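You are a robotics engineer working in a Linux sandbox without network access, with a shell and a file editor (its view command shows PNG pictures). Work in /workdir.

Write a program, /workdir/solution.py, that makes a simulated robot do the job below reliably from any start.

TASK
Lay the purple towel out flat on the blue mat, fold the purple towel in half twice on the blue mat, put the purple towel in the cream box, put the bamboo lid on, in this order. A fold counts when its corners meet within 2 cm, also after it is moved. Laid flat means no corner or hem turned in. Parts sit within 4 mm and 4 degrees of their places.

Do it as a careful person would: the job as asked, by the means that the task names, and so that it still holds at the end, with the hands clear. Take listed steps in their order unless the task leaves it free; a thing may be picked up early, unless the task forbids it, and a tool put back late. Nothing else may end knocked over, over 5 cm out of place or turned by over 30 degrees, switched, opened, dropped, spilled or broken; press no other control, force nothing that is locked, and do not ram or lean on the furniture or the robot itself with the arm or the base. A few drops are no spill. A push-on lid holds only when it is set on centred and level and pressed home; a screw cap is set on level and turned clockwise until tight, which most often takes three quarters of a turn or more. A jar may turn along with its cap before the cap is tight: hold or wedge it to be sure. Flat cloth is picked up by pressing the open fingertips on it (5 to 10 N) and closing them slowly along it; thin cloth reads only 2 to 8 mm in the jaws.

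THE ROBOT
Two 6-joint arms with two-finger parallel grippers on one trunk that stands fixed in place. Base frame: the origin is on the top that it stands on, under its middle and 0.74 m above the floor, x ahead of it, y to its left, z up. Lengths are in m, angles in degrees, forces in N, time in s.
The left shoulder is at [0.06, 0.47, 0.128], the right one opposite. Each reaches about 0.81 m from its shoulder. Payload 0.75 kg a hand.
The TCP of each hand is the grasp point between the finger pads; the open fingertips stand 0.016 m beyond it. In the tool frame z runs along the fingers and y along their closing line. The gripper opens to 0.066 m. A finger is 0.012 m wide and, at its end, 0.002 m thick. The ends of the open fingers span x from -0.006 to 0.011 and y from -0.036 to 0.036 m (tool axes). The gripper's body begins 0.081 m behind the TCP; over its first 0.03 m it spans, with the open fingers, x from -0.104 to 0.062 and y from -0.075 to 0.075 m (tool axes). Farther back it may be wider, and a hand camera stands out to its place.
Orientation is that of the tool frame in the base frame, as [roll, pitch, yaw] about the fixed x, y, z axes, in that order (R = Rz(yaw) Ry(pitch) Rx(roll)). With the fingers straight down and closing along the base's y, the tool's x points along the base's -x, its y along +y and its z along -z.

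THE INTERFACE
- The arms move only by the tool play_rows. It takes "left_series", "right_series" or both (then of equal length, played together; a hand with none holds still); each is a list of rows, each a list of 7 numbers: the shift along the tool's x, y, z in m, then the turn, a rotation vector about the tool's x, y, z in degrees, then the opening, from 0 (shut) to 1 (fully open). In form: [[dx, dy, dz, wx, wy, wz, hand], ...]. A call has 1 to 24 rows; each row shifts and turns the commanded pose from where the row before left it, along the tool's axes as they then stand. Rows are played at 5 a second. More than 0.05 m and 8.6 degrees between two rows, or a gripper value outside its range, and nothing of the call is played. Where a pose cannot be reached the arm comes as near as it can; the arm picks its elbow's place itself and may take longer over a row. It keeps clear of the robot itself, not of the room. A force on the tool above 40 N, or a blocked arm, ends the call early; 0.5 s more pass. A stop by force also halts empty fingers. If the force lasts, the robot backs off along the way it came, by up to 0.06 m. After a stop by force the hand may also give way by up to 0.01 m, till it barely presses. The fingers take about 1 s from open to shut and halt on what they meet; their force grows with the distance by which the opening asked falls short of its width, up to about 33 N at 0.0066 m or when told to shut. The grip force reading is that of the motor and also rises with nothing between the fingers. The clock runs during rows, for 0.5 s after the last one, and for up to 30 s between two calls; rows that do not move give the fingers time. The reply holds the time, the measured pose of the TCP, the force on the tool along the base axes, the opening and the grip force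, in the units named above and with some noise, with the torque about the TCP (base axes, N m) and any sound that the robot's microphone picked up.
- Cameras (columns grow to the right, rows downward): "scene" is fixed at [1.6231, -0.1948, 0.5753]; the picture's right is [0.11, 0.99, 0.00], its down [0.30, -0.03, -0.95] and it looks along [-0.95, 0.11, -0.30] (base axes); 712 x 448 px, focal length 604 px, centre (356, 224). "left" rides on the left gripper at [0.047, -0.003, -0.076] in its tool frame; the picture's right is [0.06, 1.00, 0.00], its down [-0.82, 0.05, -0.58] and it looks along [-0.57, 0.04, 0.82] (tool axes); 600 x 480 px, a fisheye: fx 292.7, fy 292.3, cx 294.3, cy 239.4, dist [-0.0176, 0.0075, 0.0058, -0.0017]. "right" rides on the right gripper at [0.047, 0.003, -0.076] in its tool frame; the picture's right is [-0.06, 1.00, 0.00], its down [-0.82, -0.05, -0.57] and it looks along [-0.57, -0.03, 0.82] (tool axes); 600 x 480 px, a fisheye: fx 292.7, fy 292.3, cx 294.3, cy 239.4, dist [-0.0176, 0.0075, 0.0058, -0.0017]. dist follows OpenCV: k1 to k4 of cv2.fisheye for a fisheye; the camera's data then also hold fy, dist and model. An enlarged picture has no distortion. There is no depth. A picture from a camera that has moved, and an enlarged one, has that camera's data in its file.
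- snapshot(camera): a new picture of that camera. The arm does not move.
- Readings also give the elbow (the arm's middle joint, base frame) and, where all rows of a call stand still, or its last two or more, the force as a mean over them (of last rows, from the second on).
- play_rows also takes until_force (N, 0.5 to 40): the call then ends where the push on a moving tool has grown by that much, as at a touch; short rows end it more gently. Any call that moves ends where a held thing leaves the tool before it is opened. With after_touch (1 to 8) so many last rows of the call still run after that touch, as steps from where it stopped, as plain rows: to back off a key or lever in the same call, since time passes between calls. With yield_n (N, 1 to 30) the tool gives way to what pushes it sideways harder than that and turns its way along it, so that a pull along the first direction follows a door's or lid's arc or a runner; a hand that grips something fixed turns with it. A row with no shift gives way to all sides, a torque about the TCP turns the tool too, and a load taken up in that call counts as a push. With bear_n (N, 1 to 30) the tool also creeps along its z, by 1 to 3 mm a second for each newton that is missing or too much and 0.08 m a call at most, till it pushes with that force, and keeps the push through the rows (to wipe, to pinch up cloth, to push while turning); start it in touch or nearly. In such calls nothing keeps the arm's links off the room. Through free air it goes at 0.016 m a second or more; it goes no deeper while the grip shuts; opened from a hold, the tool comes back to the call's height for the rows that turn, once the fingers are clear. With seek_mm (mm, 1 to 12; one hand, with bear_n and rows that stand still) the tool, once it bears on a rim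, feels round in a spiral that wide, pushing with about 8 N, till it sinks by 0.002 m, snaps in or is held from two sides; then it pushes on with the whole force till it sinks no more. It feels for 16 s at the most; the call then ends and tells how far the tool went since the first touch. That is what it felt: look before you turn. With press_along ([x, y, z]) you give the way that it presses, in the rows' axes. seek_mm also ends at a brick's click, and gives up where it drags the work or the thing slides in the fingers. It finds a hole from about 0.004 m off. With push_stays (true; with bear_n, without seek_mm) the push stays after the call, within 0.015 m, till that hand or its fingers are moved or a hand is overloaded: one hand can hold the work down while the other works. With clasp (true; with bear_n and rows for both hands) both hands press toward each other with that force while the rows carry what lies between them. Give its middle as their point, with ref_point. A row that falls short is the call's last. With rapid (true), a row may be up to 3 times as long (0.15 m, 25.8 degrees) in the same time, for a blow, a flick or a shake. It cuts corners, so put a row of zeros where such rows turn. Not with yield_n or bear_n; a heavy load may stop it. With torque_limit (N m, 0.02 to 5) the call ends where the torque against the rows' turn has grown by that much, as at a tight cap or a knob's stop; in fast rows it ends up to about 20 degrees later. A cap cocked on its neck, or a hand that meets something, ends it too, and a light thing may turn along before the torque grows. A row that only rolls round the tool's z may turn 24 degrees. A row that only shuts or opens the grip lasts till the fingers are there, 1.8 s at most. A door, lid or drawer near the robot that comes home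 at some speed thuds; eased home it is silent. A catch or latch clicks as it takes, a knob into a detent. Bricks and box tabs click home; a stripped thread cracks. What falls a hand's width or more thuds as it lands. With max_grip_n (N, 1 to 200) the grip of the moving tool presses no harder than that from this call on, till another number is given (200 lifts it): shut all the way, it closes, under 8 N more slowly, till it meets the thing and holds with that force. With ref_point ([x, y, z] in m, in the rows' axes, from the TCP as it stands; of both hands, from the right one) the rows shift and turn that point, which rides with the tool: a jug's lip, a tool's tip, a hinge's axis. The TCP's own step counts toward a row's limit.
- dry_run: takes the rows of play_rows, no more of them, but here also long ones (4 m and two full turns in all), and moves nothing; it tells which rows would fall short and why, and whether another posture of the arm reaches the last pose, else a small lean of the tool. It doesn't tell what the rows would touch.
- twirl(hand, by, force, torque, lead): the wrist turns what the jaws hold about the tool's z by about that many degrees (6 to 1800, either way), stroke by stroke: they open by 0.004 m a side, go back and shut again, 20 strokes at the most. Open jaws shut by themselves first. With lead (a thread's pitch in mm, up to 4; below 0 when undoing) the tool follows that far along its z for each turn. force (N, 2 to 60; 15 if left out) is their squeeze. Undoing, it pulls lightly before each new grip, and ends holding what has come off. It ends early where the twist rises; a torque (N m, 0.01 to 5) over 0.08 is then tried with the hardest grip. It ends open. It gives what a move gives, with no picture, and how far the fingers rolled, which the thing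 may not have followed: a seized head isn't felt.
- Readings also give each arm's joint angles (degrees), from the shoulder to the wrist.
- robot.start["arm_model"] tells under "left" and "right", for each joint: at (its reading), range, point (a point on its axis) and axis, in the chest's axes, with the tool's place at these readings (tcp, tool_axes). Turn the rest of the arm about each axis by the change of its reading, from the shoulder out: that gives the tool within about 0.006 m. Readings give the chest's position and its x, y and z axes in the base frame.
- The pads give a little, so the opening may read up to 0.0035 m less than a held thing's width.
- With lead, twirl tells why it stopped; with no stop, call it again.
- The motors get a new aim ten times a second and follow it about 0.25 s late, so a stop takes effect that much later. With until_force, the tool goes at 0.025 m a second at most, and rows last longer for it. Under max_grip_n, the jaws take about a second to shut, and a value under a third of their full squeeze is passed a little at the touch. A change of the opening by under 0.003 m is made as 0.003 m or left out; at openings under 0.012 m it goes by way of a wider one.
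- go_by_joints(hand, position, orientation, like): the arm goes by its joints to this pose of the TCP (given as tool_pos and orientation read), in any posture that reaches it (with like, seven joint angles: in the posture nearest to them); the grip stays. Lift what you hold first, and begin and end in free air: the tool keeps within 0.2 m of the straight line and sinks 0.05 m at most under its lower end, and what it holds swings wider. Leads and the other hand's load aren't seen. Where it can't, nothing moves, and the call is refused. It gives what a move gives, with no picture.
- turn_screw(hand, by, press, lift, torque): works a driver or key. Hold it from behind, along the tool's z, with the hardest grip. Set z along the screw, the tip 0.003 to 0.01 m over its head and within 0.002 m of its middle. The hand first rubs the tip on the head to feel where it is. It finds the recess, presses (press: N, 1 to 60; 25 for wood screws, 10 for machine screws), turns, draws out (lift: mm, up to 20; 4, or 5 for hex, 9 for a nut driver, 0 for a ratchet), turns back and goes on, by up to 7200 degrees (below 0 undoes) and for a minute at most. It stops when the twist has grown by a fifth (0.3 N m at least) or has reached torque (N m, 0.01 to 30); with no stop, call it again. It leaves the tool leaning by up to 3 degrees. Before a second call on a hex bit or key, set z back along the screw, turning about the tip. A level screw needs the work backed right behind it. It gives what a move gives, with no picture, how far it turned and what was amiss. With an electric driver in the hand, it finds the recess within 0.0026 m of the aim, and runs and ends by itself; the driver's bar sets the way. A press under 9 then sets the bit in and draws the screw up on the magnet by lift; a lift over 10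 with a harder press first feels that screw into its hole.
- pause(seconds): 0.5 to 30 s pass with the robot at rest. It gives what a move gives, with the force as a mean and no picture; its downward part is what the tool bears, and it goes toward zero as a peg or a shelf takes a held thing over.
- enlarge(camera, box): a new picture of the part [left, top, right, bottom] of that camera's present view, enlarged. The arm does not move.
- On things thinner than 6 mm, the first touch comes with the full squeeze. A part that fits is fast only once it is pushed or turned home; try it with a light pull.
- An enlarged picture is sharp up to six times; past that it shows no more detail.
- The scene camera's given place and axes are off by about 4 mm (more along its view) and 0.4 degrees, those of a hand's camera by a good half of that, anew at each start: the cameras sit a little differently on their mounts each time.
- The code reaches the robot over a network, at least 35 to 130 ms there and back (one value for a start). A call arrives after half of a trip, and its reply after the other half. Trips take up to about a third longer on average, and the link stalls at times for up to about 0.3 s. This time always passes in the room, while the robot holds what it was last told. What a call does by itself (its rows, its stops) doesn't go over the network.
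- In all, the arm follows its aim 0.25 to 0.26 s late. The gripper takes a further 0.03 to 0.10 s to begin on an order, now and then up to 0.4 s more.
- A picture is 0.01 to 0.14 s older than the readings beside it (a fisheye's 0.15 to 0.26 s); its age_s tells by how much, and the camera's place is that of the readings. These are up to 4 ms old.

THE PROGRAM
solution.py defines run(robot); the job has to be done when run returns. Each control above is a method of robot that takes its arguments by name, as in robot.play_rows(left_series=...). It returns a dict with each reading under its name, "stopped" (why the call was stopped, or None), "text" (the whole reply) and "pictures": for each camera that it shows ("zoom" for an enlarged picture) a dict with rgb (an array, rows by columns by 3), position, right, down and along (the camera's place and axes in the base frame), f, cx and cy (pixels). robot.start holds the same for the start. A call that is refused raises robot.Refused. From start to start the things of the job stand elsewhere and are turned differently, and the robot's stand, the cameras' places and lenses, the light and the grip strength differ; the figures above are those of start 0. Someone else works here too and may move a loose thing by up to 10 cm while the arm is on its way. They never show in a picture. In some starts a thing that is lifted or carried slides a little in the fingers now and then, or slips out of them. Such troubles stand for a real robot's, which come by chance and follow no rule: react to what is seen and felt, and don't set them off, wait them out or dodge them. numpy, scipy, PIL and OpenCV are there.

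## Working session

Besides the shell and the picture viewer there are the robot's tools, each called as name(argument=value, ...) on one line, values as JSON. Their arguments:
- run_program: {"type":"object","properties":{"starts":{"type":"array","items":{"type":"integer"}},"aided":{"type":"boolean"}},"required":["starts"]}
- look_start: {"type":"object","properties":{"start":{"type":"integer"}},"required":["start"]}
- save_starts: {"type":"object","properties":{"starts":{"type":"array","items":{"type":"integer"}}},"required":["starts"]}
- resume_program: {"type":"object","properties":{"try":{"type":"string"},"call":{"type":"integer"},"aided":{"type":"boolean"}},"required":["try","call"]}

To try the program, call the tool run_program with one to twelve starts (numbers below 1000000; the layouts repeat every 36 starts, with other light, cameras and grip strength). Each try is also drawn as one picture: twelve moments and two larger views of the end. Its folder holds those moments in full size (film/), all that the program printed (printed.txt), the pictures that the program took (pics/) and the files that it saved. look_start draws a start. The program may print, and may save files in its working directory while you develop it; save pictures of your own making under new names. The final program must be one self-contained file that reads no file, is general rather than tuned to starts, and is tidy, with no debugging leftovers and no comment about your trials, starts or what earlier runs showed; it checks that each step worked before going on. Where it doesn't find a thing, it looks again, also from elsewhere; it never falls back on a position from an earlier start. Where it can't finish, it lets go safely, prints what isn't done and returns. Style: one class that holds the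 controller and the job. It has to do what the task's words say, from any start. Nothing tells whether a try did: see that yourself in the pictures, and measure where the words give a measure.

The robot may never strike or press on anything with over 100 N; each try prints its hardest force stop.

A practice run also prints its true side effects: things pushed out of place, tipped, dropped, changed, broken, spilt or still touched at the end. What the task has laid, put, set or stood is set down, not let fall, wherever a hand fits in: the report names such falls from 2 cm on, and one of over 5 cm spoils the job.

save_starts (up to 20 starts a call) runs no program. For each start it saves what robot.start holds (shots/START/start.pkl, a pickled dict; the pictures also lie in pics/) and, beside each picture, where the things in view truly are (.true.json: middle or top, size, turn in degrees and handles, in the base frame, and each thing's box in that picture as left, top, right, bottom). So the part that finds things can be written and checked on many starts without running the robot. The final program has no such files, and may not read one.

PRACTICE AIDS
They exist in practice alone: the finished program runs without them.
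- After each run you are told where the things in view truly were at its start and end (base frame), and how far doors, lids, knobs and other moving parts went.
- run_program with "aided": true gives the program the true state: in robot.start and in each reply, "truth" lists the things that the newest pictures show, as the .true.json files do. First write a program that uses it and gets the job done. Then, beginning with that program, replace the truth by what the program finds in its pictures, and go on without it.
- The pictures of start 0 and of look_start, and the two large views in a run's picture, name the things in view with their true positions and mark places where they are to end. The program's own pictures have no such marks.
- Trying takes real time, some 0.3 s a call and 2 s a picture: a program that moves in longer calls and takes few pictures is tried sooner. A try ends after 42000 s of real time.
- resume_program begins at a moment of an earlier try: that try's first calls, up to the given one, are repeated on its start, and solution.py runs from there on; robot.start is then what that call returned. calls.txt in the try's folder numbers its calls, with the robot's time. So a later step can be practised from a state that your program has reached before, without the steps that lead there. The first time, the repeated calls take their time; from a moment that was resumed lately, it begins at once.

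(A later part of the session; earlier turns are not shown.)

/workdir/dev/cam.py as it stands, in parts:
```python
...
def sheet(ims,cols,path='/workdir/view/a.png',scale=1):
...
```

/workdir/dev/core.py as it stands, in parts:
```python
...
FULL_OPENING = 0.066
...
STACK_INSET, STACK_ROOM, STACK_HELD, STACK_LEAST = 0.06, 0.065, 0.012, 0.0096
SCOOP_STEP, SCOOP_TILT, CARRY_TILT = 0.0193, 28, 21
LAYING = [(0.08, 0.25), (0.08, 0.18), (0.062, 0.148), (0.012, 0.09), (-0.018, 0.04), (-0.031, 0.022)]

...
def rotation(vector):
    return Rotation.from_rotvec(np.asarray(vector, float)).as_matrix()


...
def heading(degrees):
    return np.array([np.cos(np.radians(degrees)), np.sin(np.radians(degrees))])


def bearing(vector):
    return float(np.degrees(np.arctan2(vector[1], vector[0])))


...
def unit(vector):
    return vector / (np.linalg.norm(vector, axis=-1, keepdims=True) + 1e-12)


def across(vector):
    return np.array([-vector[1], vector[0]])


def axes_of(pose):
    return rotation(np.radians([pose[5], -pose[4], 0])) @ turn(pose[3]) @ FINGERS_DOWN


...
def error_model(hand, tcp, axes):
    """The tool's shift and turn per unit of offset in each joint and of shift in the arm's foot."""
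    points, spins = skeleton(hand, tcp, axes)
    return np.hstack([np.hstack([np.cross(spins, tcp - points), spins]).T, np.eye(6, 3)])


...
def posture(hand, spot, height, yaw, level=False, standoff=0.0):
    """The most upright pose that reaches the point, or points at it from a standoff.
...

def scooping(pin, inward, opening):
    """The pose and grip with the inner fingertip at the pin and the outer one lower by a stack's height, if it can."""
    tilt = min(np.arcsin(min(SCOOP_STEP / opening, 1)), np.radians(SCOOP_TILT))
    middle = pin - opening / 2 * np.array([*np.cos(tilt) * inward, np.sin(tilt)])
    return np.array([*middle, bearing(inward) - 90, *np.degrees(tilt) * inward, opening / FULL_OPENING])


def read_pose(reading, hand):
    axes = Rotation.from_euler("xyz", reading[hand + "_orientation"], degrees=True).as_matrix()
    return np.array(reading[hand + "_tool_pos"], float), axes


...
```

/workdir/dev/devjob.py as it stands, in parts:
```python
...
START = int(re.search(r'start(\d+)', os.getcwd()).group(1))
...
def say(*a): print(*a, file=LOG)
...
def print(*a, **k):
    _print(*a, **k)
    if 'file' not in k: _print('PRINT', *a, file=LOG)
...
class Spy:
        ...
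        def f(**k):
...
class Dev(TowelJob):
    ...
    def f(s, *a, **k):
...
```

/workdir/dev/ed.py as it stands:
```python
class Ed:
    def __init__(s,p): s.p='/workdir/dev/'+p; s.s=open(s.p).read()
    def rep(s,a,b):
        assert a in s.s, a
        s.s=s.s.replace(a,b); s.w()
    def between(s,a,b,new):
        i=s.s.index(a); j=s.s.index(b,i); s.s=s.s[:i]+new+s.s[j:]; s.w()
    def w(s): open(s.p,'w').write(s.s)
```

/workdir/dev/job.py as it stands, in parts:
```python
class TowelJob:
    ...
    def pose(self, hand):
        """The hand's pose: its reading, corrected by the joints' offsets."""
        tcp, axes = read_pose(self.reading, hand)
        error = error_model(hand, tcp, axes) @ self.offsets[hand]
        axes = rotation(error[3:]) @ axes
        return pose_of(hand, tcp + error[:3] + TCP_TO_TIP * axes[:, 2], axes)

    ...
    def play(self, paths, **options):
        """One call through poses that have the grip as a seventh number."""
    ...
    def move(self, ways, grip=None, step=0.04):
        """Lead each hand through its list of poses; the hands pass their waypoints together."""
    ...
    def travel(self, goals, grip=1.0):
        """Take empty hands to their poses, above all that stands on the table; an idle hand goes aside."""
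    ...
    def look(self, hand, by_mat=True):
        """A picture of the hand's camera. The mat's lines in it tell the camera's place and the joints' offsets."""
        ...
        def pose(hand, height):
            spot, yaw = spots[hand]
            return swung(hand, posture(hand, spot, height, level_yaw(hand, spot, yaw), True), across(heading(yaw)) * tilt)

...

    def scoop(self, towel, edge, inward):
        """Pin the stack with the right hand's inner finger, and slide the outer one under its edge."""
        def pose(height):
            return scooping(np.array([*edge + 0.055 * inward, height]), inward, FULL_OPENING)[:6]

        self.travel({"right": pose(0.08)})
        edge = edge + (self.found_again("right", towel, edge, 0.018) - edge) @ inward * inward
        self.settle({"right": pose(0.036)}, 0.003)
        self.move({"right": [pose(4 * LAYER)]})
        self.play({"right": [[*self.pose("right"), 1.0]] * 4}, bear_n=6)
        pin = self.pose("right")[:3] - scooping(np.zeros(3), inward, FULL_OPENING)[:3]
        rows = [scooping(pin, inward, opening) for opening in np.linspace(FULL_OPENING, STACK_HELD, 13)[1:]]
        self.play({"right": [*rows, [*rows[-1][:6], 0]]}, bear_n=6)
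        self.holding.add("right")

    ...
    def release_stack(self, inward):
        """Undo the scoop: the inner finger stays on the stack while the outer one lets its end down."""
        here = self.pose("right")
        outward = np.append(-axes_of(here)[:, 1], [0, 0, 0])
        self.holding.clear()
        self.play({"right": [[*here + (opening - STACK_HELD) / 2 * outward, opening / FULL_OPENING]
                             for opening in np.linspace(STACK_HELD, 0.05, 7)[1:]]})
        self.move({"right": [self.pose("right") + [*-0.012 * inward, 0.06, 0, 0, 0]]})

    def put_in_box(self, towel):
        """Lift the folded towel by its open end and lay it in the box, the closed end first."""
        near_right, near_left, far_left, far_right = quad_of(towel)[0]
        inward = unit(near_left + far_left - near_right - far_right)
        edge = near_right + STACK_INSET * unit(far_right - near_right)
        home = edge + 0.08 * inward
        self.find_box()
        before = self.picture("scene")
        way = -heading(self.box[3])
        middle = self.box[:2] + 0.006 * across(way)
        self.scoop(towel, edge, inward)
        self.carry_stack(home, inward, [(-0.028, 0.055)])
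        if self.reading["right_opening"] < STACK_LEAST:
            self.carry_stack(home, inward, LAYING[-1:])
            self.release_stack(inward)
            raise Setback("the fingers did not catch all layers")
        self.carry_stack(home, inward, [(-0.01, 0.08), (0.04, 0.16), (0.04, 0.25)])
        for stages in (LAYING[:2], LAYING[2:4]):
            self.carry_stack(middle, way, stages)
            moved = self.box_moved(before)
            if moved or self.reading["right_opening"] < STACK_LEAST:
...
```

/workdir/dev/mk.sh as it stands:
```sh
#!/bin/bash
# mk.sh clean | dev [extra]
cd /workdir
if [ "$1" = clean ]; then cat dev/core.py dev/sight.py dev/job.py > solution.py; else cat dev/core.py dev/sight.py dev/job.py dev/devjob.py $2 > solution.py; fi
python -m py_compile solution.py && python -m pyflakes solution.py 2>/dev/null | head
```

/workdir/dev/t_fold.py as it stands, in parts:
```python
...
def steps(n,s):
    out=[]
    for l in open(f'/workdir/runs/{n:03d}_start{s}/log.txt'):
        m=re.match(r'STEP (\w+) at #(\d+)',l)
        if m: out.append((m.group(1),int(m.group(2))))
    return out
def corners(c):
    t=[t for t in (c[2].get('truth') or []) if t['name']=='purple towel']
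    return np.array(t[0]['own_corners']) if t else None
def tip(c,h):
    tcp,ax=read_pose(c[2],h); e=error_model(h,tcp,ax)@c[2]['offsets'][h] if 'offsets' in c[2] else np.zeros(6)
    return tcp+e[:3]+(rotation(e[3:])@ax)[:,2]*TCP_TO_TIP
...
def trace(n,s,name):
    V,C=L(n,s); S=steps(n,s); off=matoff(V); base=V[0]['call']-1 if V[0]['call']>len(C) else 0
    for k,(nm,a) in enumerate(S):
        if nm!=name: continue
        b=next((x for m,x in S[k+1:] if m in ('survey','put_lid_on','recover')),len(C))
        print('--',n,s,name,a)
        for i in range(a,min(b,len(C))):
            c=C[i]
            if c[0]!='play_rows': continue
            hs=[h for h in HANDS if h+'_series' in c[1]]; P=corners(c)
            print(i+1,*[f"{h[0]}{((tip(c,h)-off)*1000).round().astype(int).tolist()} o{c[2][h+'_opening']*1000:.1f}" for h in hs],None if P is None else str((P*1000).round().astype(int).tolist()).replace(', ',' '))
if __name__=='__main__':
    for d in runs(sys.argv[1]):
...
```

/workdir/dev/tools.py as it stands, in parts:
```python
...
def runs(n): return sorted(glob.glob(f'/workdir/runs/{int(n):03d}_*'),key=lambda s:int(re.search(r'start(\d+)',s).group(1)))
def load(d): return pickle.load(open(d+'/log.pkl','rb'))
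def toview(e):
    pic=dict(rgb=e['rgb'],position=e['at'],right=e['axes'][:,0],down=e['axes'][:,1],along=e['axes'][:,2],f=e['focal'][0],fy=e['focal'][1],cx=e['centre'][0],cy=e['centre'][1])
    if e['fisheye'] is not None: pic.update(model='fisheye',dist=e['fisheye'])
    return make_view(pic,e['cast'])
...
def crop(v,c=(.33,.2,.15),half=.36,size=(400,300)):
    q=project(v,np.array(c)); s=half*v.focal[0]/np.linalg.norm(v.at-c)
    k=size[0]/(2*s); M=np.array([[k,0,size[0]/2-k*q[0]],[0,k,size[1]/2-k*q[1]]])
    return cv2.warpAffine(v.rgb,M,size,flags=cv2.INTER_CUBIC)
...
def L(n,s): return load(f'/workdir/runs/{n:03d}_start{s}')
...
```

```bash
cd /workdir; grep -vE "look|fit|scene" runs/038_start33/log.txt | cut -c1-170 | tail -50
```

```text
STEP put_in_box at #0 t303.2 v0
STEP find_box at #0 t303.2 v0
    #1 t305.7 w7 n9 |l [0.2944, 0.4255, 0.2715] [177.6, -0.1, -179.3] F[2.9, -1.6, 5.2] o0.0661 g0.0 |r [0.2733, -0.2157, 0.3219] [-178.0, 6.1, 164.8] F[3.9, 7.7, 6.5] o0
  BOX [0.295, -0.2237, 0.0529, -14.0983, 0.6162, 0.0689] lid None [('cream box', {'centre': [0.287, -0.227, 0.028], 'yaw': 76.0, 'tilt': 0}), ('bamboo lid', {'centre': [0
STEP scoop at #4 t306.7 v2
    #5 t311.2 w9 n12 |r [0.2623, -0.0219, 0.0814] [165.3, 5.3, -174.6] F[4.2, 11.0, -1.0] o0.0661 g0.0 
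    #8 t314.2 w5 n2 |r [0.2691, -0.0212, 0.0469] [164.1, 5.6, -174.0] F[0.4, 2.6, 4.1] o0.0661 g0.0 
    #9 t314.9 w5 n1 |r [0.2687, -0.0228, 0.0354] [164.9, 5.2, -174.1] F[-0.1, -0.7, 3.4] o0.0661 g0.1 
    #10 t315.7 w8 n1 |r [0.2662, -0.0227, 0.0336] [165.3, 5.0, -174.0] F[-0.5, -2.3, 2.1] o0.0661 g0.0 
    #11 t316.6 w10 n1 |r [0.2664, -0.0199, 0.0243] [165.0, 5.0, -174.0] F[-0.2, -0.4, 4.4] o0.0661 g0.1 
    #12 t318.0 w15 n4 |r [0.2667, -0.0187, 0.0226] [164.7, 5.1, -174.1] F[-2.7, -5.1, 8.8] o0.0659 g0.0 
    #13 t321.7 w50 n13 |r [0.2648, 0.0065, 0.0164] [154.2, 4.7, -173.8] F[-1.9, -9.3, 8.8] o0.0158 g20.7 
    #14 t322.7 w13 n2 |r [0.26, 0.0086, 0.0433] [162.5, 4.1, -173.9] F[-0.5, -3.0, -4.1] o0.0151 g19.4 
    #15 t324.9 w28 n8 |r [0.2597, 0.0787, 0.2476] [137.6, 15.0, 179.9] F[0.1, -0.8, -5.6] o0.0149 g19.0 
    #16 t329.1 w61 n18 |r [0.2155, -0.2144, 0.193] [165.3, -0.5, -103.3] F[0.5, 2.9, 3.1] o0.0148 g18.1 
  MOVED? False [([0.287, -0.227, 0.028], 76.0)]
    #19 t332.0 w26 n4 |r [0.277, -0.2296, 0.1003] [164.5, -2.7, -100.8] F[0.6, 1.4, 3.7] o0.0148 g18.1 
  MOVED? False [([0.287, -0.227, 0.028], 76.0)]
    #22 t334.7 w22 n3 |r [0.3155, -0.2467, 0.0298] [163.1, -3.5, -100.0] F[-5.1, -4.0, 8.8] o0.0151 g18.3 
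STEP release_stack at #22 t334.7 v5
    #23 t336.4 w26 n6 |r [0.3271, -0.2482, 0.023] [162.5, -3.4, -99.4] F[-10.4, -3.5, 12.3] o0.0481 g0.0 
    #24 t337.4 w10 n2 |r [0.3424, -0.2535, 0.0696] [162.4, -5.1, -99.9] F[-0.3, 0.1, -4.2] o0.0499 g0.1 
STEP find_box at #24 t337.4 v5
    #25 t341.2 w18 n16 |r [0.2763, -0.2198, 0.3261] [-179.2, 6.8, 164.3] F[-4.1, -6.7, -6.9] o0.0659 g0.1 
  BOX [0.3009, -0.2232, 0.053, -13.9537, -0.4294, 0.0006] lid None [('cream box', {'centre': [0.292, -0.226, 0.028], 'yaw': 76.0, 'tilt': 0}), ('bamboo lid', {'centre': [
  FOLDED? True [0.003, -0.012, -0.019, 0.004] 1.021 0
  INBOX corners [[0.359, -0.311, 0.013], [0.358, -0.313, 0.019], [0.341, -0.321, 0.023], [0.38, -0.307, 0.008]] open 0.25
STEP survey at #27 t342.2 v6
    #29 t345.0 w4 n4 |r [0.2205, -0.2183, 0.3336] [-178.3, 5.9, 178.4] F[4.4, 6.2, 6.1] o0.0659 g0.0 
STEP fetch at #31 t346.0 v8
STEP find_box at #31 t346.0 v8
    #32 t347.9 w5 n4 |r [0.2719, -0.2219, 0.3233] [-178.1, 5.9, 165.9] F[-5.2, -6.7, -7.2] o0.0659 g0.1 
  BOX [0.3009, -0.2232, 0.0531, -13.9401, -0.45, 0.0056] lid None [('cream box', {'centre': [0.292, -0.226, 0.028], 'yaw': 76.0, 'tilt': 0}), ('bamboo lid', {'centre': [0
    #35 t352.2 w9 n8 |r [0.2982, -0.2235, 0.0967] [-178.8, 6.2, 169.4] F[0.5, 1.3, 2.8] o0.0659 g0.1 
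    #36 t359.2 w75 n24 |r [0.3047, -0.2245, 0.0356] [-179.2, 5.9, 169.7] F[-0.5, 0.1, 7.0] o0.0094 g20.7 
    #37 t364.4 w77 n23 |r [0.2826, 0.1089, 0.4014] [148.4, 51.4, -155.2] F[-3.9, -14.1, -9.2] o0.0076 g16.7 
    #38 t367.6 w63 n13 |r [0.3963, 0.0294, 0.0461] [-176.9, 13.5, -137.7] F[-10.3, -13.8, -0.8] o0.0072 g16.3 
    #39 t368.9 w31 n1 |r [0.3976, 0.0301, 0.0452] [-176.8, 13.5, -137.6] F[-5.7, -10.1, 0.0] o0.0463 g0.1 
    #40 t369.8 w19 n2 |r [0.4004, 0.0291, 0.0907] [-176.5, 12.9, -138.5] F[-7.5, -11.0, -3.6] o0.0463 g0.0 
STEP survey at #40 t369.8 v9
    #43 t373.7 w11 n10 |r [0.2898, -0.1125, 0.321] [-177.2, 5.2, 178.1] F[0.1, -1.4, -6.2] o0.0661 g0.1 
    #44 t376.2 w11 n10 |l [0.2829, 0.1404, 0.336] [178.3, 1.3, -179.0] F[-5.0, 10.2, -7.8] o0.0661 g0.0 
    #48 t380.4 w9 n9 |l [0.3769, 0.0841, 0.3205] [-168.1, 12.5, -177.3] F[-8.8, 9.9, -8.4] o0.0661 g0.1 |r [0.2749, -0.3668, 0.2573] [-174.6, 2.7, -159.9] F[5.2, 3.6, 4.7
END 381.4
```

```bash
cd /workdir; cat > dev/t_rel.py <<'EOF'
exec(open('/workdir/dev/t_fold.py').read().split("if __name__")[0])
def rel(n,s):
    V,C=L(n,s); S=steps(n,s); f=lambda a: str((np.asarray(a)*1000).round().astype(int).tolist()).replace(', ',' ')
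    for k,(nm,a) in enumerate(S):
        if nm!='scoop': continue
        b=next((x for m,x in S[k+1:] if m in ('survey','put_lid_on','recover','find_box')),len(C)); O=None
        print('--',n,s,a)
        for i in range(a,min(b,len(C))):
            c=C[i]; P=corners(c)
            if c[0]!='play_rows' or P is None or 'right_series' not in c[1]: continue
            if O is None: O=np.argsort(P[:,2])
            if c[2]['right_opening']>0.06 and (C[i+1][0]!='play_rows' or C[i+1][2]['right_opening']>0.06): continue
            P=P[O]; tcp,ax=read_pose(c[2],'right'); e=error_model('right',tcp,ax)@c[2]['offsets']['right']; ax=rotation(e[3:])@ax
            w=unit(ax[:2,1]); R=np.array([[w[0],w[1],0],[-w[1],w[0],0],[0,0,1]])
            print(i+1,f"o{c[2]['right_opening']*1000:.1f} tilt {np.degrees(np.arcsin(ax[2,1])):.0f} tip{f(tip(c,'right'))} bottom-tip(in,side,z){f((P[0]-tip(c,'right'))@R.T)} rel{f((P[1:]-P[0])@R.T)}")
if __name__=='__main__':
    for n in sys.argv[1:]:
        for d in runs(n): rel(int(n),int(d.split('start')[1]))
EOF
python dev/t_rel.py 38; python - <<'EOF'
exec(open('/workdir/dev/tools.py').read())
V,C=L(38,33)
print([(i,e['name'],e['step']) for i,e in enumerate(V)])
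ims=[cv2.resize(crop(toview(V[i]),(.29,-.22,.08),.22,(500,400)),(500,400)) for i in (3,4)]+[cv2.resize(V[5]['rgb'][20:340,100:500],(500,400))]
sheet(ims,3)
EOF
```

```text
-- 38 33 4
12 o65.9 tilt 17 tip[281 -18 13] bottom-tip(in,side,z)[-27 77 -10] rel[[-8 -5 5] [-9 -9 10] [-1 -4 21]]
13 o15.8 tilt 28 tip[283 11 10] bottom-tip(in,side,z)[-34 56 -3] rel[[-11 -4 -4] [-12 -7 1] [-9 -3 29]]
14 o15.1 tilt 20 tip[273 10 35] bottom-tip(in,side,z)[-30 59 -2] rel[[-10 -2 -3] [-11 -4 3] [-7 -1 33]]
15 o14.9 tilt 43 tip[278 83 241] bottom-tip(in,side,z)[-20 59 -21] rel[[-7 0 -4] [-11 -2 2] [-6 18 34]]
16 o14.8 tilt 21 tip[215 -209 188] bottom-tip(in,side,z)[-17 58 -24] rel[[-3 1 10] [-7 -2 18] [8 14 61]]
19 o14.8 tilt 21 tip[279 -222 95] bottom-tip(in,side,z)[-17 57 -23] rel[[-2 1 10] [-7 -2 18] [6 13 59]]
22 o15.1 tilt 21 tip[320 -239 24] bottom-tip(in,side,z)[-21 55 -16] rel[[-2 3 6] [-4 -2 12] [15 16 50]]
23 o48.1 tilt 22 tip[332 -241 17] bottom-tip(in,side,z)[-27 56 -9] rel[[0 3 7] [-4 0 14] [18 18 42]]
24 o49.9 tilt 22 tip[346 -246 64] bottom-tip(in,side,z)[-46 49 -56] rel[[18 11 12] [20 11 33] [33 22 29]]
[(0, 'right', 'find_box'), (1, 'scene', 'put_in_box'), (2, 'right', 'scoop'), (3, 'scene', 'put_in_box'), (4, 'scene', 'put_in_box'), (5, 'right', 'find_box'), (6, 'scene', 'survey'), (7, 'right', 'survey'), (8, 'right', 'find_box'), (9, 'scene', 'survey'), (10, 'left', 'survey'), (11, 'right', 'survey'), (12, 'left', 'survey')]
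```

View /workdir/view/a.png

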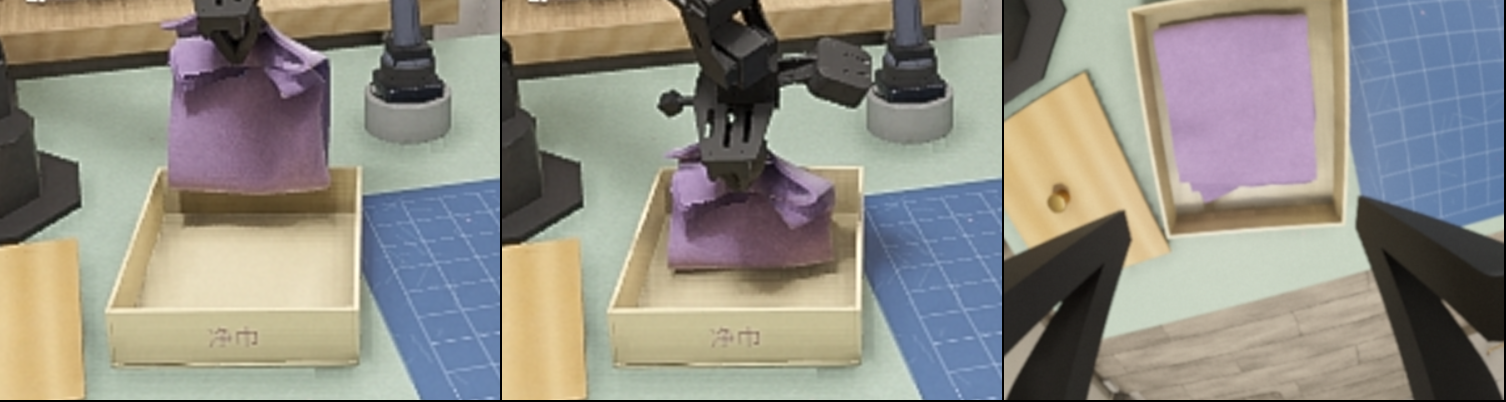

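```bash
cd /workdir/dev; python - <<'EOF'
from ed import Ed
e=Ed('core.py')
e.between('def scooping(','def read_pose','''def pinning(pin, inward, opening, tilt):
    """The right hand's pose and grip with its inner fingertip at the pin, and the outer one lower by the tilt."""
    middle = pin - opening / 2 * np.array([*heading(tilt)[0] * inward, heading(tilt)[1]])
    return np.array([*middle, bearing(inward) - 90, *tilt * inward, opening / FULL_OPENING])


''')
e.rep("SCOOP_STEP, SCOOP_TILT, CARRY_TILT = 0.0193, 28, 21\n","SCOOP_TILTS, CARRY_TILT = (17, 18.3, 19.8, 21.6, 23.7, 26.3, *[28] * 7), 21\n")
e=Ed('job.py')
e.rep("return scooping(np.array([*edge + 0.055 * inward, height]), inward, FULL_OPENING)[:6]","return pinning(np.array([*edge + 0.054 * inward, height]), inward, FULL_OPENING, SCOOP_TILTS[0])[:6]")
e.between('        pin = self.pose("right")[:3] - scooping','        self.play({"right": [*rows, [*rows','''        pin = self.inner_tip(FULL_OPENING)
        rows = [pinning(pin, inward, *stage) for stage in zip(np.linspace(FULL_OPENING, STACK_HELD, 13), SCOOP_TILTS)][1:]
''')
e.rep('''    def scoop(self, towel''','''    def inner_tip(self, opening):
        here = self.pose("right")
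        return here[:3] + opening / 2 * axes_of(here)[:, 1]

    def scoop(self, towel''')
e.between('        """Undo the scoop','    def put_in_box','''        """Undo the scoop: the inner finger stays on the stack while the outer one lets its end down and gets past it."""
        pin, tilt = self.inner_tip(STACK_HELD), self.pose("right")[4:] @ inward
        self.holding.clear()
        self.play({"right": [pinning(pin, inward, *stage) for stage in np.linspace((STACK_HELD, tilt), (FULL_OPENING, 2), 11)[[*range(1, 11), 10]]]})
        self.move({"right": [self.pose("right") + [0, 0, 0.06, 0, 0, 0]]})

''')
EOF
cd ..; cat > dev/x_box.py <<'EOF'

def experiment(j):
    f = sorted(__import__('glob').glob(f'/workdir/runs/015_start{START}/states/*_put_in_box.pkl'))[0]
    st, a = pickle.load(open(f, 'rb')); vars(j).update(st); j.mat_doubt = np.zeros((6, 6))
    rs = j.release_stack
    def release_stack(inward):
        rs(inward); j.look('right', False)
    j.release_stack = release_stack
    try: j.put_in_box(a[0])
    except Setback as e: say('SETBACK', e)
    j.travel({'right': posture('right', j.box[:2] + 0.07 * heading(j.box[3]) - 0.06 * across(heading(j.box[3])), 0.12, j.box[3])}); j.look('right', False)
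EOF
dev/mk.sh dev dev/x_box.py
```

```text
(no output)
```

resume_program(try="015_start33", call=209, aided=true)

```text
start 33: the program ran to its end; ended at 303 s after 0 calls; force stops 0; side effects: none; picture: runs/039_start33/film.png
truly, at the start (base frame, m): purple towel middle [0.358, 0.42, 0.024], its own corners [[0.348, 0.339, 0.003], [0.463, 0.429, 0.009], [0.256, 0.478, 0.003], [0.38, 0.326, 0.042]], 23% lying open; blue mat top [0.335, 0.105, 0.0], turned 90.0 degrees; cream box top [0.287, -0.227, 0.005], turned 76.0 degrees; cream box middle [0.287, -0.227, 0.028], turned 76.0 degrees; bamboo lid middle [0.305, -0.472, 0.017], turned 90.0 degrees
truly, at the end (base frame, m): purple towel middle [0.277, 0.045, 0.012], its own corners [[0.208, -0.054, 0.009], [0.21, -0.055, 0.015], [0.208, -0.048, 0.024], [0.204, -0.046, 0.003]], 26% lying open; blue mat top [0.335, 0.105, 0.0], turned 90.0 degrees; cream box top [0.287, -0.227, 0.005], turned 76.0 degrees; cream box middle [0.287, -0.227, 0.028], turned 76.0 degrees; bamboo lid middle [0.305, -0.472, 0.017], turned 90.0 degrees
Traceback (most recent call last):
  File "solution.py", line 1356, in run
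    try: experiment(j)
         ~~~~~~~~~~^^^
  File "solution.py", line 1369, in experiment
    try: j.put_in_box(a[0])
         ~~~~~~~~~~~~^^^^^^
  File "solution.py", line 1330, in f
    os.makedirs('states', exist_ok=True); pickle.dump((s.state(), a), open(f'states/{s.robot.n}_{name}.pkl', 'wb'))
                                          ~~~~~~~~~~~^^^^^^^^^^^^^^^^^^^^^^^^^^^^^^^^^^^^^^^^^^^^^^^^^^^^^^^^^^^^^^
AttributeError: Can't get local object 'experiment.<locals>.release_stack'
```

resume_program(try="015_start33", call=209, aided=true)

```text
start 33: the program ran to its end; ended at 303 s after 0 calls; force stops 0; side effects: none; picture: runs/040_start33/film.png
truly, at the start (base frame, m): purple towel middle [0.358, 0.42, 0.024], its own corners [[0.348, 0.339, 0.003], [0.463, 0.429, 0.009], [0.256, 0.478, 0.003], [0.38, 0.326, 0.042]], 23% lying open; blue mat top [0.335, 0.105, 0.0], turned 90.0 degrees; cream box top [0.287, -0.227, 0.005], turned 76.0 degrees; cream box middle [0.287, -0.227, 0.028], turned 76.0 degrees; bamboo lid middle [0.305, -0.472, 0.017], turned 90.0 degrees
truly, at the end (base frame, m): purple towel middle [0.277, 0.045, 0.012], its own corners [[0.208, -0.054, 0.009], [0.21, -0.055, 0.015], [0.208, -0.048, 0.024], [0.204, -0.046, 0.003]], 26% lying open; blue mat top [0.335, 0.105, 0.0], turned 90.0 degrees; cream box top [0.287, -0.227, 0.005], turned 76.0 degrees; cream box middle [0.287, -0.227, 0.028], turned 76.0 degrees; bamboo lid middle [0.305, -0.472, 0.017], turned 90.0 degrees
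Traceback (most recent call last):
  File "solution.py", line 1356, in run
    try: experiment(j)
         ~~~~~~~~~~^^^
  File "solution.py", line 1369, in experiment
    try: j.put_in_box(a[0])
         ~~~~~~~~~~~~^^^^^^
  File "solution.py", line 1330, in f
    os.makedirs('states', exist_ok=True); pickle.dump((s.state(), a), open(f'states/{s.robot.n}_{name}.pkl', 'wb'))
                                          ~~~~~~~~~~~^^^^^^^^^^^^^^^^^^^^^^^^^^^^^^^^^^^^^^^^^^^^^^^^^^^^^^^^^^^^^^
AttributeError: Can't get local object 'experiment.<locals>.release_stack'
```

```bash
cd /workdir; python dev/t_rel.py 39 40; grep -hE "FOLDED|INBOX|SETB|REFUS" runs/039*/log.txt runs/040*/log.txt; python - <<'EOF'
exec(open('/workdir/dev/tools.py').read())
ims=[]
for n in (39,40):
    V,C=L(n,33)
    ims+=[cv2.resize(e['rgb'][0:360,70:520],(450,360)) for e in V[-3:]]
sheet(ims,3)
EOF
```

```text
Traceback (most recent call last):
  File "<stdin>", line 6, in <module>
  File "<string>", line 3, in sheet
ValueError: max() iterable argument is empty
```

View /workdir/view/a.png

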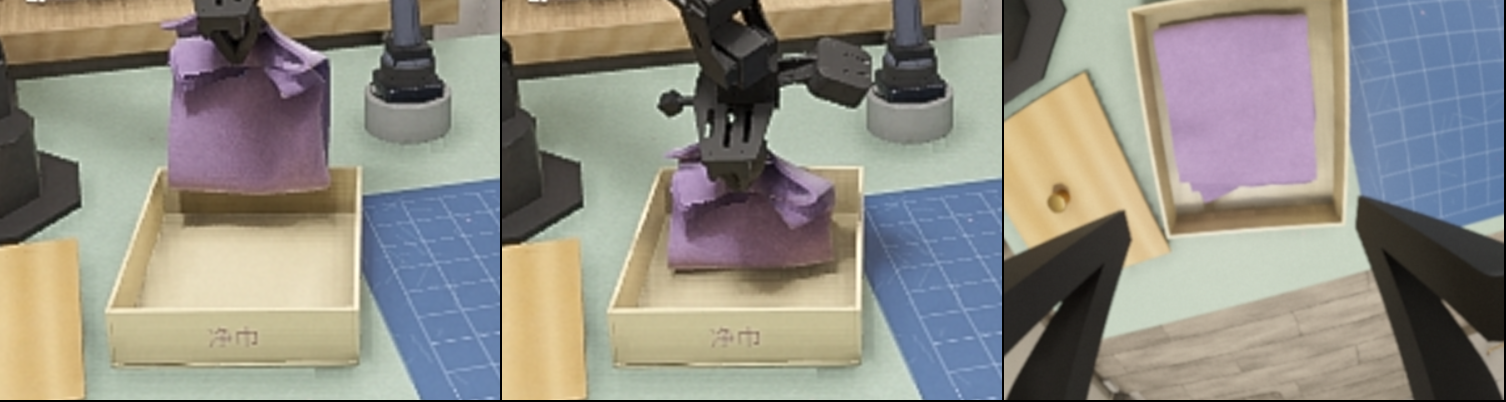

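```bash
cd /workdir; cat > dev/x_box.py <<'EOF'

_rs = Dev.release_stack
def _release_stack(j, inward):
    _rs(j, inward); j.look('right', False)
Dev.release_stack = _release_stack
def experiment(j):
    f = sorted(__import__('glob').glob(f'/workdir/runs/015_start{START}/states/*_put_in_box.pkl'))[0]
    st, a = pickle.load(open(f, 'rb')); vars(j).update(st); j.mat_doubt = np.zeros((6, 6))
    try: j.put_in_box(a[0])
    except Setback as e: say('SETBACK', e)
    j.travel({'right': posture('right', j.box[:2] + 0.07 * heading(j.box[3]) - 0.06 * across(heading(j.box[3])), 0.12, j.box[3])}); j.look('right', False)
EOF
dev/mk.sh dev dev/x_box.py
```

```text
(no output)
```

resume_program(try="015_start33", call=209, aided=true)

```text
start 33: the program ran to its end; ended at 347 s after 31 calls; force stops 0; side effects: none; picture: runs/041_start33/film.png
truly, at the start (base frame, m): purple towel middle [0.358, 0.42, 0.024], its own corners [[0.348, 0.339, 0.003], [0.463, 0.429, 0.009], [0.256, 0.478, 0.003], [0.38, 0.326, 0.042]], 23% lying open; blue mat top [0.335, 0.105, 0.0], turned 90.0 degrees; cream box top [0.287, -0.227, 0.005], turned 76.0 degrees; cream box middle [0.287, -0.227, 0.028], turned 76.0 degrees; bamboo lid middle [0.305, -0.472, 0.017], turned 90.0 degrees
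truly, at the end (base frame, m): purple towel middle [0.275, -0.231, 0.023], its own corners [[0.32, -0.312, 0.008], [0.341, -0.312, 0.011], [0.336, -0.319, 0.036], [0.308, -0.3, 0.008]], 23% lying open; blue mat top [0.335, 0.105, 0.0], turned 90.0 degrees; cream box top [0.287, -0.227, 0.005], turned 76.0 degrees; cream box middle [0.287, -0.227, 0.028], turned 76.0 degrees; bamboo lid middle [0.305, -0.472, 0.017], turned 90.0 degrees
```

resume_program(try="015_start33", call=209, aided=true)

```text
start 33: the program ran to its end; ended at 347 s after 31 calls; force stops 0; side effects: none; picture: runs/042_start33/film.png
truly, at the start (base frame, m): purple towel middle [0.358, 0.42, 0.024], its own corners [[0.348, 0.339, 0.003], [0.463, 0.429, 0.009], [0.256, 0.478, 0.003], [0.38, 0.326, 0.042]], 23% lying open; blue mat top [0.335, 0.105, 0.0], turned 90.0 degrees; cream box top [0.287, -0.227, 0.005], turned 76.0 degrees; cream box middle [0.287, -0.227, 0.028], turned 76.0 degrees; bamboo lid middle [0.305, -0.472, 0.017], turned 90.0 degrees
truly, at the end (base frame, m): purple towel middle [0.272, -0.228, 0.021], its own corners [[0.334, -0.315, 0.019], [0.339, -0.316, 0.023], [0.334, -0.316, 0.042], [0.328, -0.31, 0.013]], 24% lying open; blue mat top [0.335, 0.105, 0.0], turned 90.0 degrees; cream box top [0.286, -0.225, 0.005], turned 75.0 degrees; cream box middle [0.286, -0.225, 0.028], turned 75.0 degrees; bamboo lid middle [0.305, -0.472, 0.017], turned 90.0 degrees
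```

```bash
cd /workdir; python dev/t_rel.py 41 42; grep -hE "FOLDED|INBOX|SETB|REFUS" runs/041*/log.txt runs/042*/log.txt; python - <<'EOF'
exec(open('/workdir/dev/tools.py').read())
ims=[]
for n in (41,42):
    V,C=L(n,33)
    ims+=[cv2.resize(e['rgb'][0:360,70:520],(450,360)) for e in V[-3:]]
sheet(ims,3)
EOF
```

```text
-- 41 33 4
11 o65.9 tilt 17 tip[283 -20 14] bottom-tip(in,side,z)[-25 78 -11] rel[[-8 -5 5] [-10 -10 10] [-3 -5 21]]
12 o16.6 tilt 28 tip[285 7 10] bottom-tip(in,side,z)[-33 59 -3] rel[[-12 -5 -4] [-12 -9 1] [-9 -6 29]]
13 o15.5 tilt 20 tip[272 10 37] bottom-tip(in,side,z)[-32 53 -14] rel[[-5 9 7] [-6 4 13] [-2 8 43]]
14 o15.3 tilt 43 tip[280 82 243] bottom-tip(in,side,z)[-17 51 -34] rel[[-5 11 4] [-8 8 10] [-9 24 42]]
15 o14.9 tilt 21 tip[214 -204 189] bottom-tip(in,side,z)[-17 56 -26] rel[[-2 7 9] [-5 2 16] [4 16 53]]
18 o14.9 tilt 21 tip[278 -227 88] bottom-tip(in,side,z)[-16 55 -25] rel[[-3 7 9] [-5 2 16] [3 14 51]]
21 o15.5 tilt 21 tip[321 -239 26] bottom-tip(in,side,z)[-7 57 -18] rel[[-9 7 2] [-14 -1 8] [-10 12 49]]
-- 42 33 4
11 o66.1 tilt 16 tip[281 -23 11] bottom-tip(in,side,z)[-20 78 -8] rel[[-8 -4 6] [-10 -7 11] [-2 -4 21]]
12 o12.4 tilt 29 tip[281 7 16] bottom-tip(in,side,z)[-40 60 -13] rel[[-3 -3 11] [-2 -1 23] [20 9 57]]
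13 o12.4 tilt 20 tip[275 10 45] bottom-tip(in,side,z)[-39 61 -8] rel[[-2 -3 11] [0 -1 22] [27 9 54]]
14 o12.1 tilt 43 tip[279 83 235] bottom-tip(in,side,z)[-27 62 -28] rel[[-3 0 11] [-4 3 22] [18 16 60]]
15 o11.5 tilt 21 tip[214 -205 187] bottom-tip(in,side,z)[-28 56 -23] rel[[0 2 19] [2 0 30] [40 18 63]]
18 o11.5 tilt 21 tip[278 -227 88] bottom-tip(in,side,z)[-33 51 -19] rel[[2 5 17] [7 6 28] [43 20 61]]
21 o12.2 tilt 21 tip[318 -237 25] bottom-tip(in,side,z)[-22 62 -7] rel[[-4 -5 5] [-7 -11 17] [21 -3 59]]
  FOLDED? False [0.004, -0.014, 0.007, -0.022] 0.994 0
SETBACK in put_in_box: the folds came apart in the box
  INBOX corners [[0.32, -0.312, 0.008], [0.341, -0.312, 0.011], [0.336, -0.319, 0.036], [0.308, -0.3, 0.008]] open 0.23
SETBACK the folds came apart in the box
  FOLDED? False [0.003, -0.021, 0.001, -0.02] 0.97 0
SETBACK in put_in_box: the folds came apart in the box
  INBOX corners [[0.334, -0.315, 0.019], [0.339, -0.316, 0.023], [0.334, -0.316, 0.042], [0.328, -0.31, 0.013]] open 0.24
SETBACK the folds came apart in the box
```

View /workdir/view/a.png

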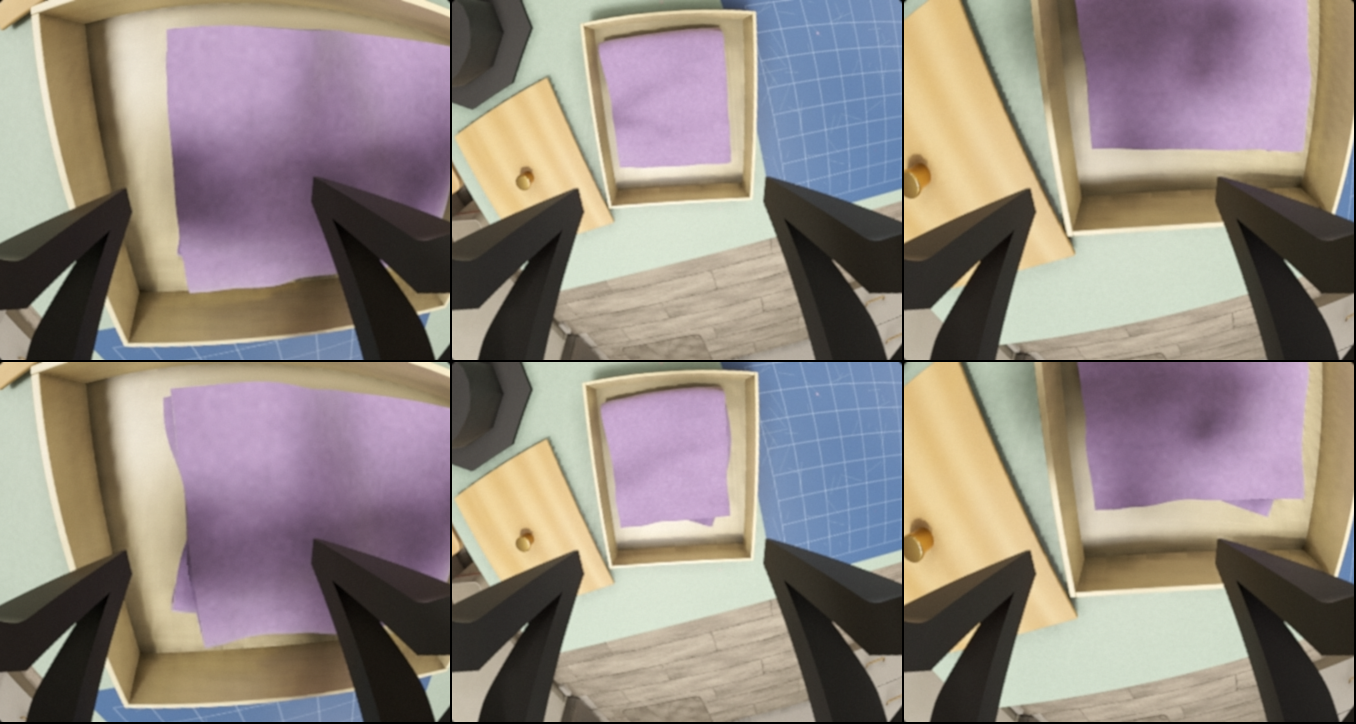

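```bash
cd /workdir; cat > dev/x_box.py <<'EOF'

import json
def _release_stack(j, inward):
    say(f'STEP release_stack at #{j.robot.n} t{j.robot.t}')
    pin, tilt = j.inner_tip(STACK_HELD), j.pose("right")[4:] @ inward
    j.holding.clear()
    ws = np.linspace(STACK_HELD, FULL_OPENING, 13)[1:]
    ts = np.interp(ws, np.array(P['rw']) / 1000, [tilt, *P['rt']])
    j.play({"right": [pinning(pin, inward, w, t) for w, t in zip(ws, ts)]}, **({'bear_n': P['rf']} if P['rf'] else {}))
    pin = j.inner_tip(FULL_OPENING)
    j.move({"right": [pinning(pin + [0, 0, z], inward, FULL_OPENING, t)[:6] for z, t in ((0.004, 2), (0.06, 2))]})
    j.look('right', False)
    raise KeyboardInterrupt
Dev.release_stack = _release_stack
def experiment(j):
    global P, LAYING, SCOOP_TILTS
    k = int(open('/workdir/dev/k.txt').read()); open('/workdir/dev/k.txt', 'w').write(str(k + 1))
    P = json.load(open('/workdir/dev/variants.json')); say('VARIANT', P['list'][k]); P = P['base'] | P['list'][k]
    LAYING = P['laying']; SCOOP_TILTS = [min(np.degrees(np.arcsin(min(P['step'] / w, 1))), P['t2']) for w in np.linspace(66, 12, 13)]
    f = sorted(__import__('glob').glob(f'/workdir/runs/015_start{START}/states/*_put_in_box.pkl'))[0]
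    st, a = pickle.load(open(f, 'rb')); vars(j).update(st); j.mat_doubt = np.zeros((6, 6))
    j.box = np.array([0.295, -0.2237, 0.0529, -14.0983, 0.6162, 0.0689])
    Dev.find_box = lambda s: None; Dev.box_moved = lambda s, b: False
    try: j.put_in_box(a[0])
    except Setback as e: say('SETBACK', e)
    except KeyboardInterrupt: pass
EOF
python - <<'EOF'
s=open('/workdir/dev/t_rel.py').read()
s=s.replace("if c[2]['right_opening']>0.06 and (C[i+1][0]!='play_rows' or C[i+1][2]['right_opening']>0.06): continue","seen|=c[2]['right_opening']<0.06\n            if (not seen and (C[i+1][0]!='play_rows' or C[i+1][2]['right_opening']>0.06)) or (tip(c,'right')[2]>0.11 and c[2]['right_opening']<0.06 and tip(c,'right')[2]<0.2) or (0.03<tip(c,'right')[2]<0.11 and c[2]['right_opening']<0.06): continue").replace("O=None\n","O=None; seen=False\n")
s=s.replace("""rel{f((P[1:]-P[0])@R.T)}")""","""rel{f((P[1:]-P[0])@R.T)} spread {1000*np.linalg.norm(P[:,None,:2]-P[:,:2],axis=-1).max():.0f}")""")
open('/workdir/dev/t_rel.py','w').write(s)
EOF
cat > dev/variants.json <<'EOF'
{"base": {"step": 19.3, "t2": 28, "rw": [12, 40, 66], "rt": [22, 11], "rf": 4,
 "laying": [[0.08, 0.25], [0.08, 0.18], [0.062, 0.148], [0.012, 0.095], [-0.03, 0.06], [-0.05, 0.05], [-0.026, 0.022]]},
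 "list": [{}, {"step": 23}, {"step": 23, "rf": 0}]}
EOF
echo 0 > dev/k.txt; dev/mk.sh dev dev/x_box.py
```

```text
(no output)
```

resume_program(try="015_start33", call=209, aided=true)

```text
start 33: the program ran to its end; ended at 333 s after 19 calls; force stops 0; side effects: none; picture: runs/043_start33/film.png
truly, at the start (base frame, m): purple towel middle [0.358, 0.42, 0.024], its own corners [[0.348, 0.339, 0.003], [0.463, 0.429, 0.009], [0.256, 0.478, 0.003], [0.38, 0.326, 0.042]], 23% lying open; blue mat top [0.335, 0.105, 0.0], turned 90.0 degrees; cream box top [0.287, -0.227, 0.005], turned 76.0 degrees; cream box middle [0.287, -0.227, 0.028], turned 76.0 degrees; bamboo lid middle [0.305, -0.472, 0.017], turned 90.0 degrees
truly, at the end (base frame, m): purple towel middle [0.292, -0.23, 0.019], its own corners [[0.36, -0.324, 0.022], [0.366, -0.321, 0.027], [0.358, -0.315, 0.037], [0.359, -0.31, 0.017]], 25% lying open; blue mat top [0.335, 0.105, 0.0], turned 90.0 degrees; cream box top [0.319, -0.23, 0.005], turned 76.0 degrees; cream box middle [0.319, -0.23, 0.028], turned 76.0 degrees; bamboo lid middle [0.305, -0.472, 0.017], turned 90.0 degrees; exhaust screen middle [0.31, -0.31, -0.323], turned 90.0 degrees; fan motor middle [0.295, -0.225, -0.332], turned 90.0 degrees; exhaust screen middle [0.31, -0.39, -0.323], turned 90.0 degrees
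```

resume_program(try="015_start33", call=209, aided=true)

```text
start 33: the program ran to its end; ended at 334 s after 19 calls; force stops 0; side effects: none; picture: runs/044_start33/film.png
truly, at the start (base frame, m): purple towel middle [0.358, 0.42, 0.024], its own corners [[0.348, 0.339, 0.003], [0.463, 0.429, 0.009], [0.256, 0.478, 0.003], [0.38, 0.326, 0.042]], 23% lying open; blue mat top [0.335, 0.105, 0.0], turned 90.0 degrees; cream box top [0.287, -0.227, 0.005], turned 76.0 degrees; cream box middle [0.287, -0.227, 0.028], turned 76.0 degrees; bamboo lid middle [0.305, -0.472, 0.017], turned 90.0 degrees
truly, at the end (base frame, m): purple towel middle [0.289, -0.224, 0.017], its own corners [[0.363, -0.308, 0.014], [0.368, -0.312, 0.019], [0.358, -0.315, 0.024], [0.37, -0.308, 0.008]], 26% lying open; blue mat top [0.335, 0.105, 0.0], turned 90.0 degrees; cream box top [0.287, -0.227, 0.005], turned 76.0 degrees; cream box middle [0.287, -0.227, 0.028], turned 76.0 degrees; bamboo lid middle [0.305, -0.472, 0.017], turned 90.0 degrees; exhaust screen middle [0.31, -0.31, -0.323], turned 90.0 degrees; exhaust screen middle [0.31, -0.39, -0.323], turned 90.0 degrees; fan motor middle [0.295, -0.225, -0.332], turned 90.0 degrees
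```

resume_program(try="015_start33", call=209, aided=true)

```text
start 33: the program ran to its end; ended at 333 s after 19 calls; force stops 0; side effects: none; picture: runs/045_start33/film.png
truly, at the start (base frame, m): purple towel middle [0.358, 0.42, 0.024], its own corners [[0.348, 0.339, 0.003], [0.463, 0.429, 0.009], [0.256, 0.478, 0.003], [0.38, 0.326, 0.042]], 23% lying open; blue mat top [0.335, 0.105, 0.0], turned 90.0 degrees; cream box top [0.287, -0.227, 0.005], turned 76.0 degrees; cream box middle [0.287, -0.227, 0.028], turned 76.0 degrees; bamboo lid middle [0.305, -0.472, 0.017], turned 90.0 degrees
truly, at the end (base frame, m): purple towel middle [0.283, -0.222, 0.021], its own corners [[0.327, -0.318, 0.01], [0.339, -0.318, 0.012], [0.337, -0.321, 0.021], [0.318, -0.316, 0.008]], 24% lying open; blue mat top [0.335, 0.105, 0.0], turned 90.0 degrees; cream box top [0.314, -0.23, 0.005], turned 76.0 degrees; cream box middle [0.314, -0.23, 0.028], turned 76.0 degrees; bamboo lid middle [0.305, -0.472, 0.017], turned 90.0 degrees; exhaust screen middle [0.31, -0.31, -0.323], turned 90.0 degrees; exhaust screen middle [0.31, -0.39, -0.323], turned 90.0 degrees; fan motor middle [0.295, -0.225, -0.332], turned 90.0 degrees
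```

```bash
cd /workdir; python dev/t_rel.py 43 44 45; grep -hE "SETB|REFUS" runs/04[345]*/log.txt
```

```text
-- 43 33 1
9 o65.9 tilt 17 tip[281 -21 14] bottom-tip(in,side,z)[-24 77 -11] rel[[-8 -4 5] [-11 -9 10] [-3 -4 21]] spread 14
10 o15.7 tilt 28 tip[286 3 11] bottom-tip(in,side,z)[-32 55 -3] rel[[-14 -6 -5] [-14 -9 0] [-3 2 46]] spread 17
12 o14.8 tilt 43 tip[275 85 237] bottom-tip(in,side,z)[-17 52 -30] rel[[-7 6 0] [-11 3 6] [-9 23 40]] spread 25
15 o14.2 tilt 21 tip[325 -236 23] bottom-tip(in,side,z)[-21 41 -15] rel[[-10 7 1] [-11 3 8] [-4 5 49]] spread 12
16 o65.3 tilt 12 tip[343 -239 15] bottom-tip(in,side,z)[-21 53 1] rel[[-8 15 3] [-12 10 8] [-2 6 28]] spread 16
17 o66.1 tilt 2 tip[342 -244 73] bottom-tip(in,side,z)[-33 60 -56] rel[[-4 13 5] [-10 9 10] [0 5 20]] spread 14
-- 44 33 1
9 o65.5 tilt 21 tip[281 -19 18] bottom-tip(in,side,z)[-25 77 -15] rel[[-8 -4 6] [-10 -9 11] [-2 -4 21]] spread 13
10 o16.4 tilt 27 tip[285 4 13] bottom-tip(in,side,z)[-37 59 -10] rel[[-7 -7 2] [-8 -10 7] [-1 2 44]] spread 14
12 o13.1 tilt 43 tip[276 84 237] bottom-tip(in,side,z)[-16 51 -51] rel[[-10 4 17] [-12 6 25] [-4 28 65]] spread 28
15 o12.1 tilt 20 tip[327 -237 23] bottom-tip(in,side,z)[-36 42 -15] rel[[7 7 5] [5 6 11] [10 22 25]] spread 24
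16 o65.3 tilt 12 tip[348 -239 22] bottom-tip(in,side,z)[-40 55 -14] rel[[8 2 6] [2 2 11] [11 15 17]] spread 18
17 o66.1 tilt 3 tip[345 -244 79] bottom-tip(in,side,z)[-40 56 -71] rel[[7 2 6] [1 4 11] [10 10 16]] spread 14
-- 45 33 1
9 o65.3 tilt 21 tip[281 -20 17] bottom-tip(in,side,z)[-24 77 -14] rel[[-8 -5 6] [-11 -10 11] [-3 -5 21]] spread 16
10 o15.1 tilt 27 tip[286 4 13] bottom-tip(in,side,z)[-34 59 -10] rel[[-9 -7 1] [-10 -9 6] [-7 -5 40]] spread 13
12 o13.7 tilt 43 tip[275 85 237] bottom-tip(in,side,z)[-12 51 -47] rel[[-15 4 12] [-17 4 19] [-13 25 62]] spread 28
15 o12.6 tilt 21 tip[325 -237 25] bottom-tip(in,side,z)[-28 46 -17] rel[[0 6 4] [-4 0 8] [-3 12 35]] spread 12
16 o65.5 tilt 12 tip[343 -242 15] bottom-tip(in,side,z)[21 73 -7] rel[[-8 1 3] [-20 -3 4] [-16 3 18]] spread 20
17 o65.7 tilt 2 tip[341 -249 70] bottom-tip(in,side,z)[6 70 -62] rel[[-9 0 2] [-21 -3 4] [-20 0 13]] spread 21
```

```bash
cd /workdir; python - <<'EOF'
exec(open('/workdir/dev/tools.py').read())
ims=[]
for n in (43,44,45):
    V,C=L(n,33)
    ims+=[cv2.resize(V[-1]['rgb'][0:400,50:550],(500,400))]
    for c in C[-6:]:
        if c[0]=='play_rows':
            b=[t for t in c[2]['truth'] if t['name']=='cream box' and 'centre' in t]
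            print(n,c[2]['right_tool_pos'],c[2]['right_contact_force'],[(t['centre'],t['tilt']) for t in b])
sheet(ims,3)
EOF
```

```text
43 [0.2767, -0.232, 0.0989] [-0.8, -0.1, 1.0] [([0.287, -0.227, 0.028], 0)]
43 [0.3201, -0.2429, 0.029] [4.2, 1.9, 7.5] [([0.287, -0.227, 0.028], 0)]
43 [0.3372, -0.2429, 0.0242] [3.0, 4.8, 4.5] [([0.319, -0.23, 0.028], 0)]
43 [0.3367, -0.2447, 0.0851] [-0.5, -0.3, -4.1] [([0.319, -0.23, 0.028], 0)]
44 [0.2771, -0.2323, 0.0994] [-0.8, -0.1, 1.0] [([0.287, -0.227, 0.028], 0)]
44 [0.3218, -0.2449, 0.0294] [4.4, 0.5, 9.5] [([0.287, -0.227, 0.028], 0)]
44 [0.3419, -0.2432, 0.0315] [4.2, 4.8, 4.0] [([0.287, -0.227, 0.028], 0)]
44 [0.3399, -0.2453, 0.0915] [-0.4, -0.4, -4.2] [([0.287, -0.227, 0.028], 0)]
45 [0.2782, -0.2324, 0.0993] [-0.5, 0.7, 2.4] [([0.287, -0.227, 0.028], 0)]
45 [0.3201, -0.2444, 0.0309] [4.8, 1.2, 9.9] [([0.287, -0.227, 0.028], 0)]
45 [0.3371, -0.2457, 0.0242] [5.5, 4.7, 4.2] [([0.314, -0.23, 0.028], 0)]
45 [0.3353, -0.2501, 0.0829] [-0.6, -1.5, -4.5] [([0.314, -0.23, 0.028], 0)]
```

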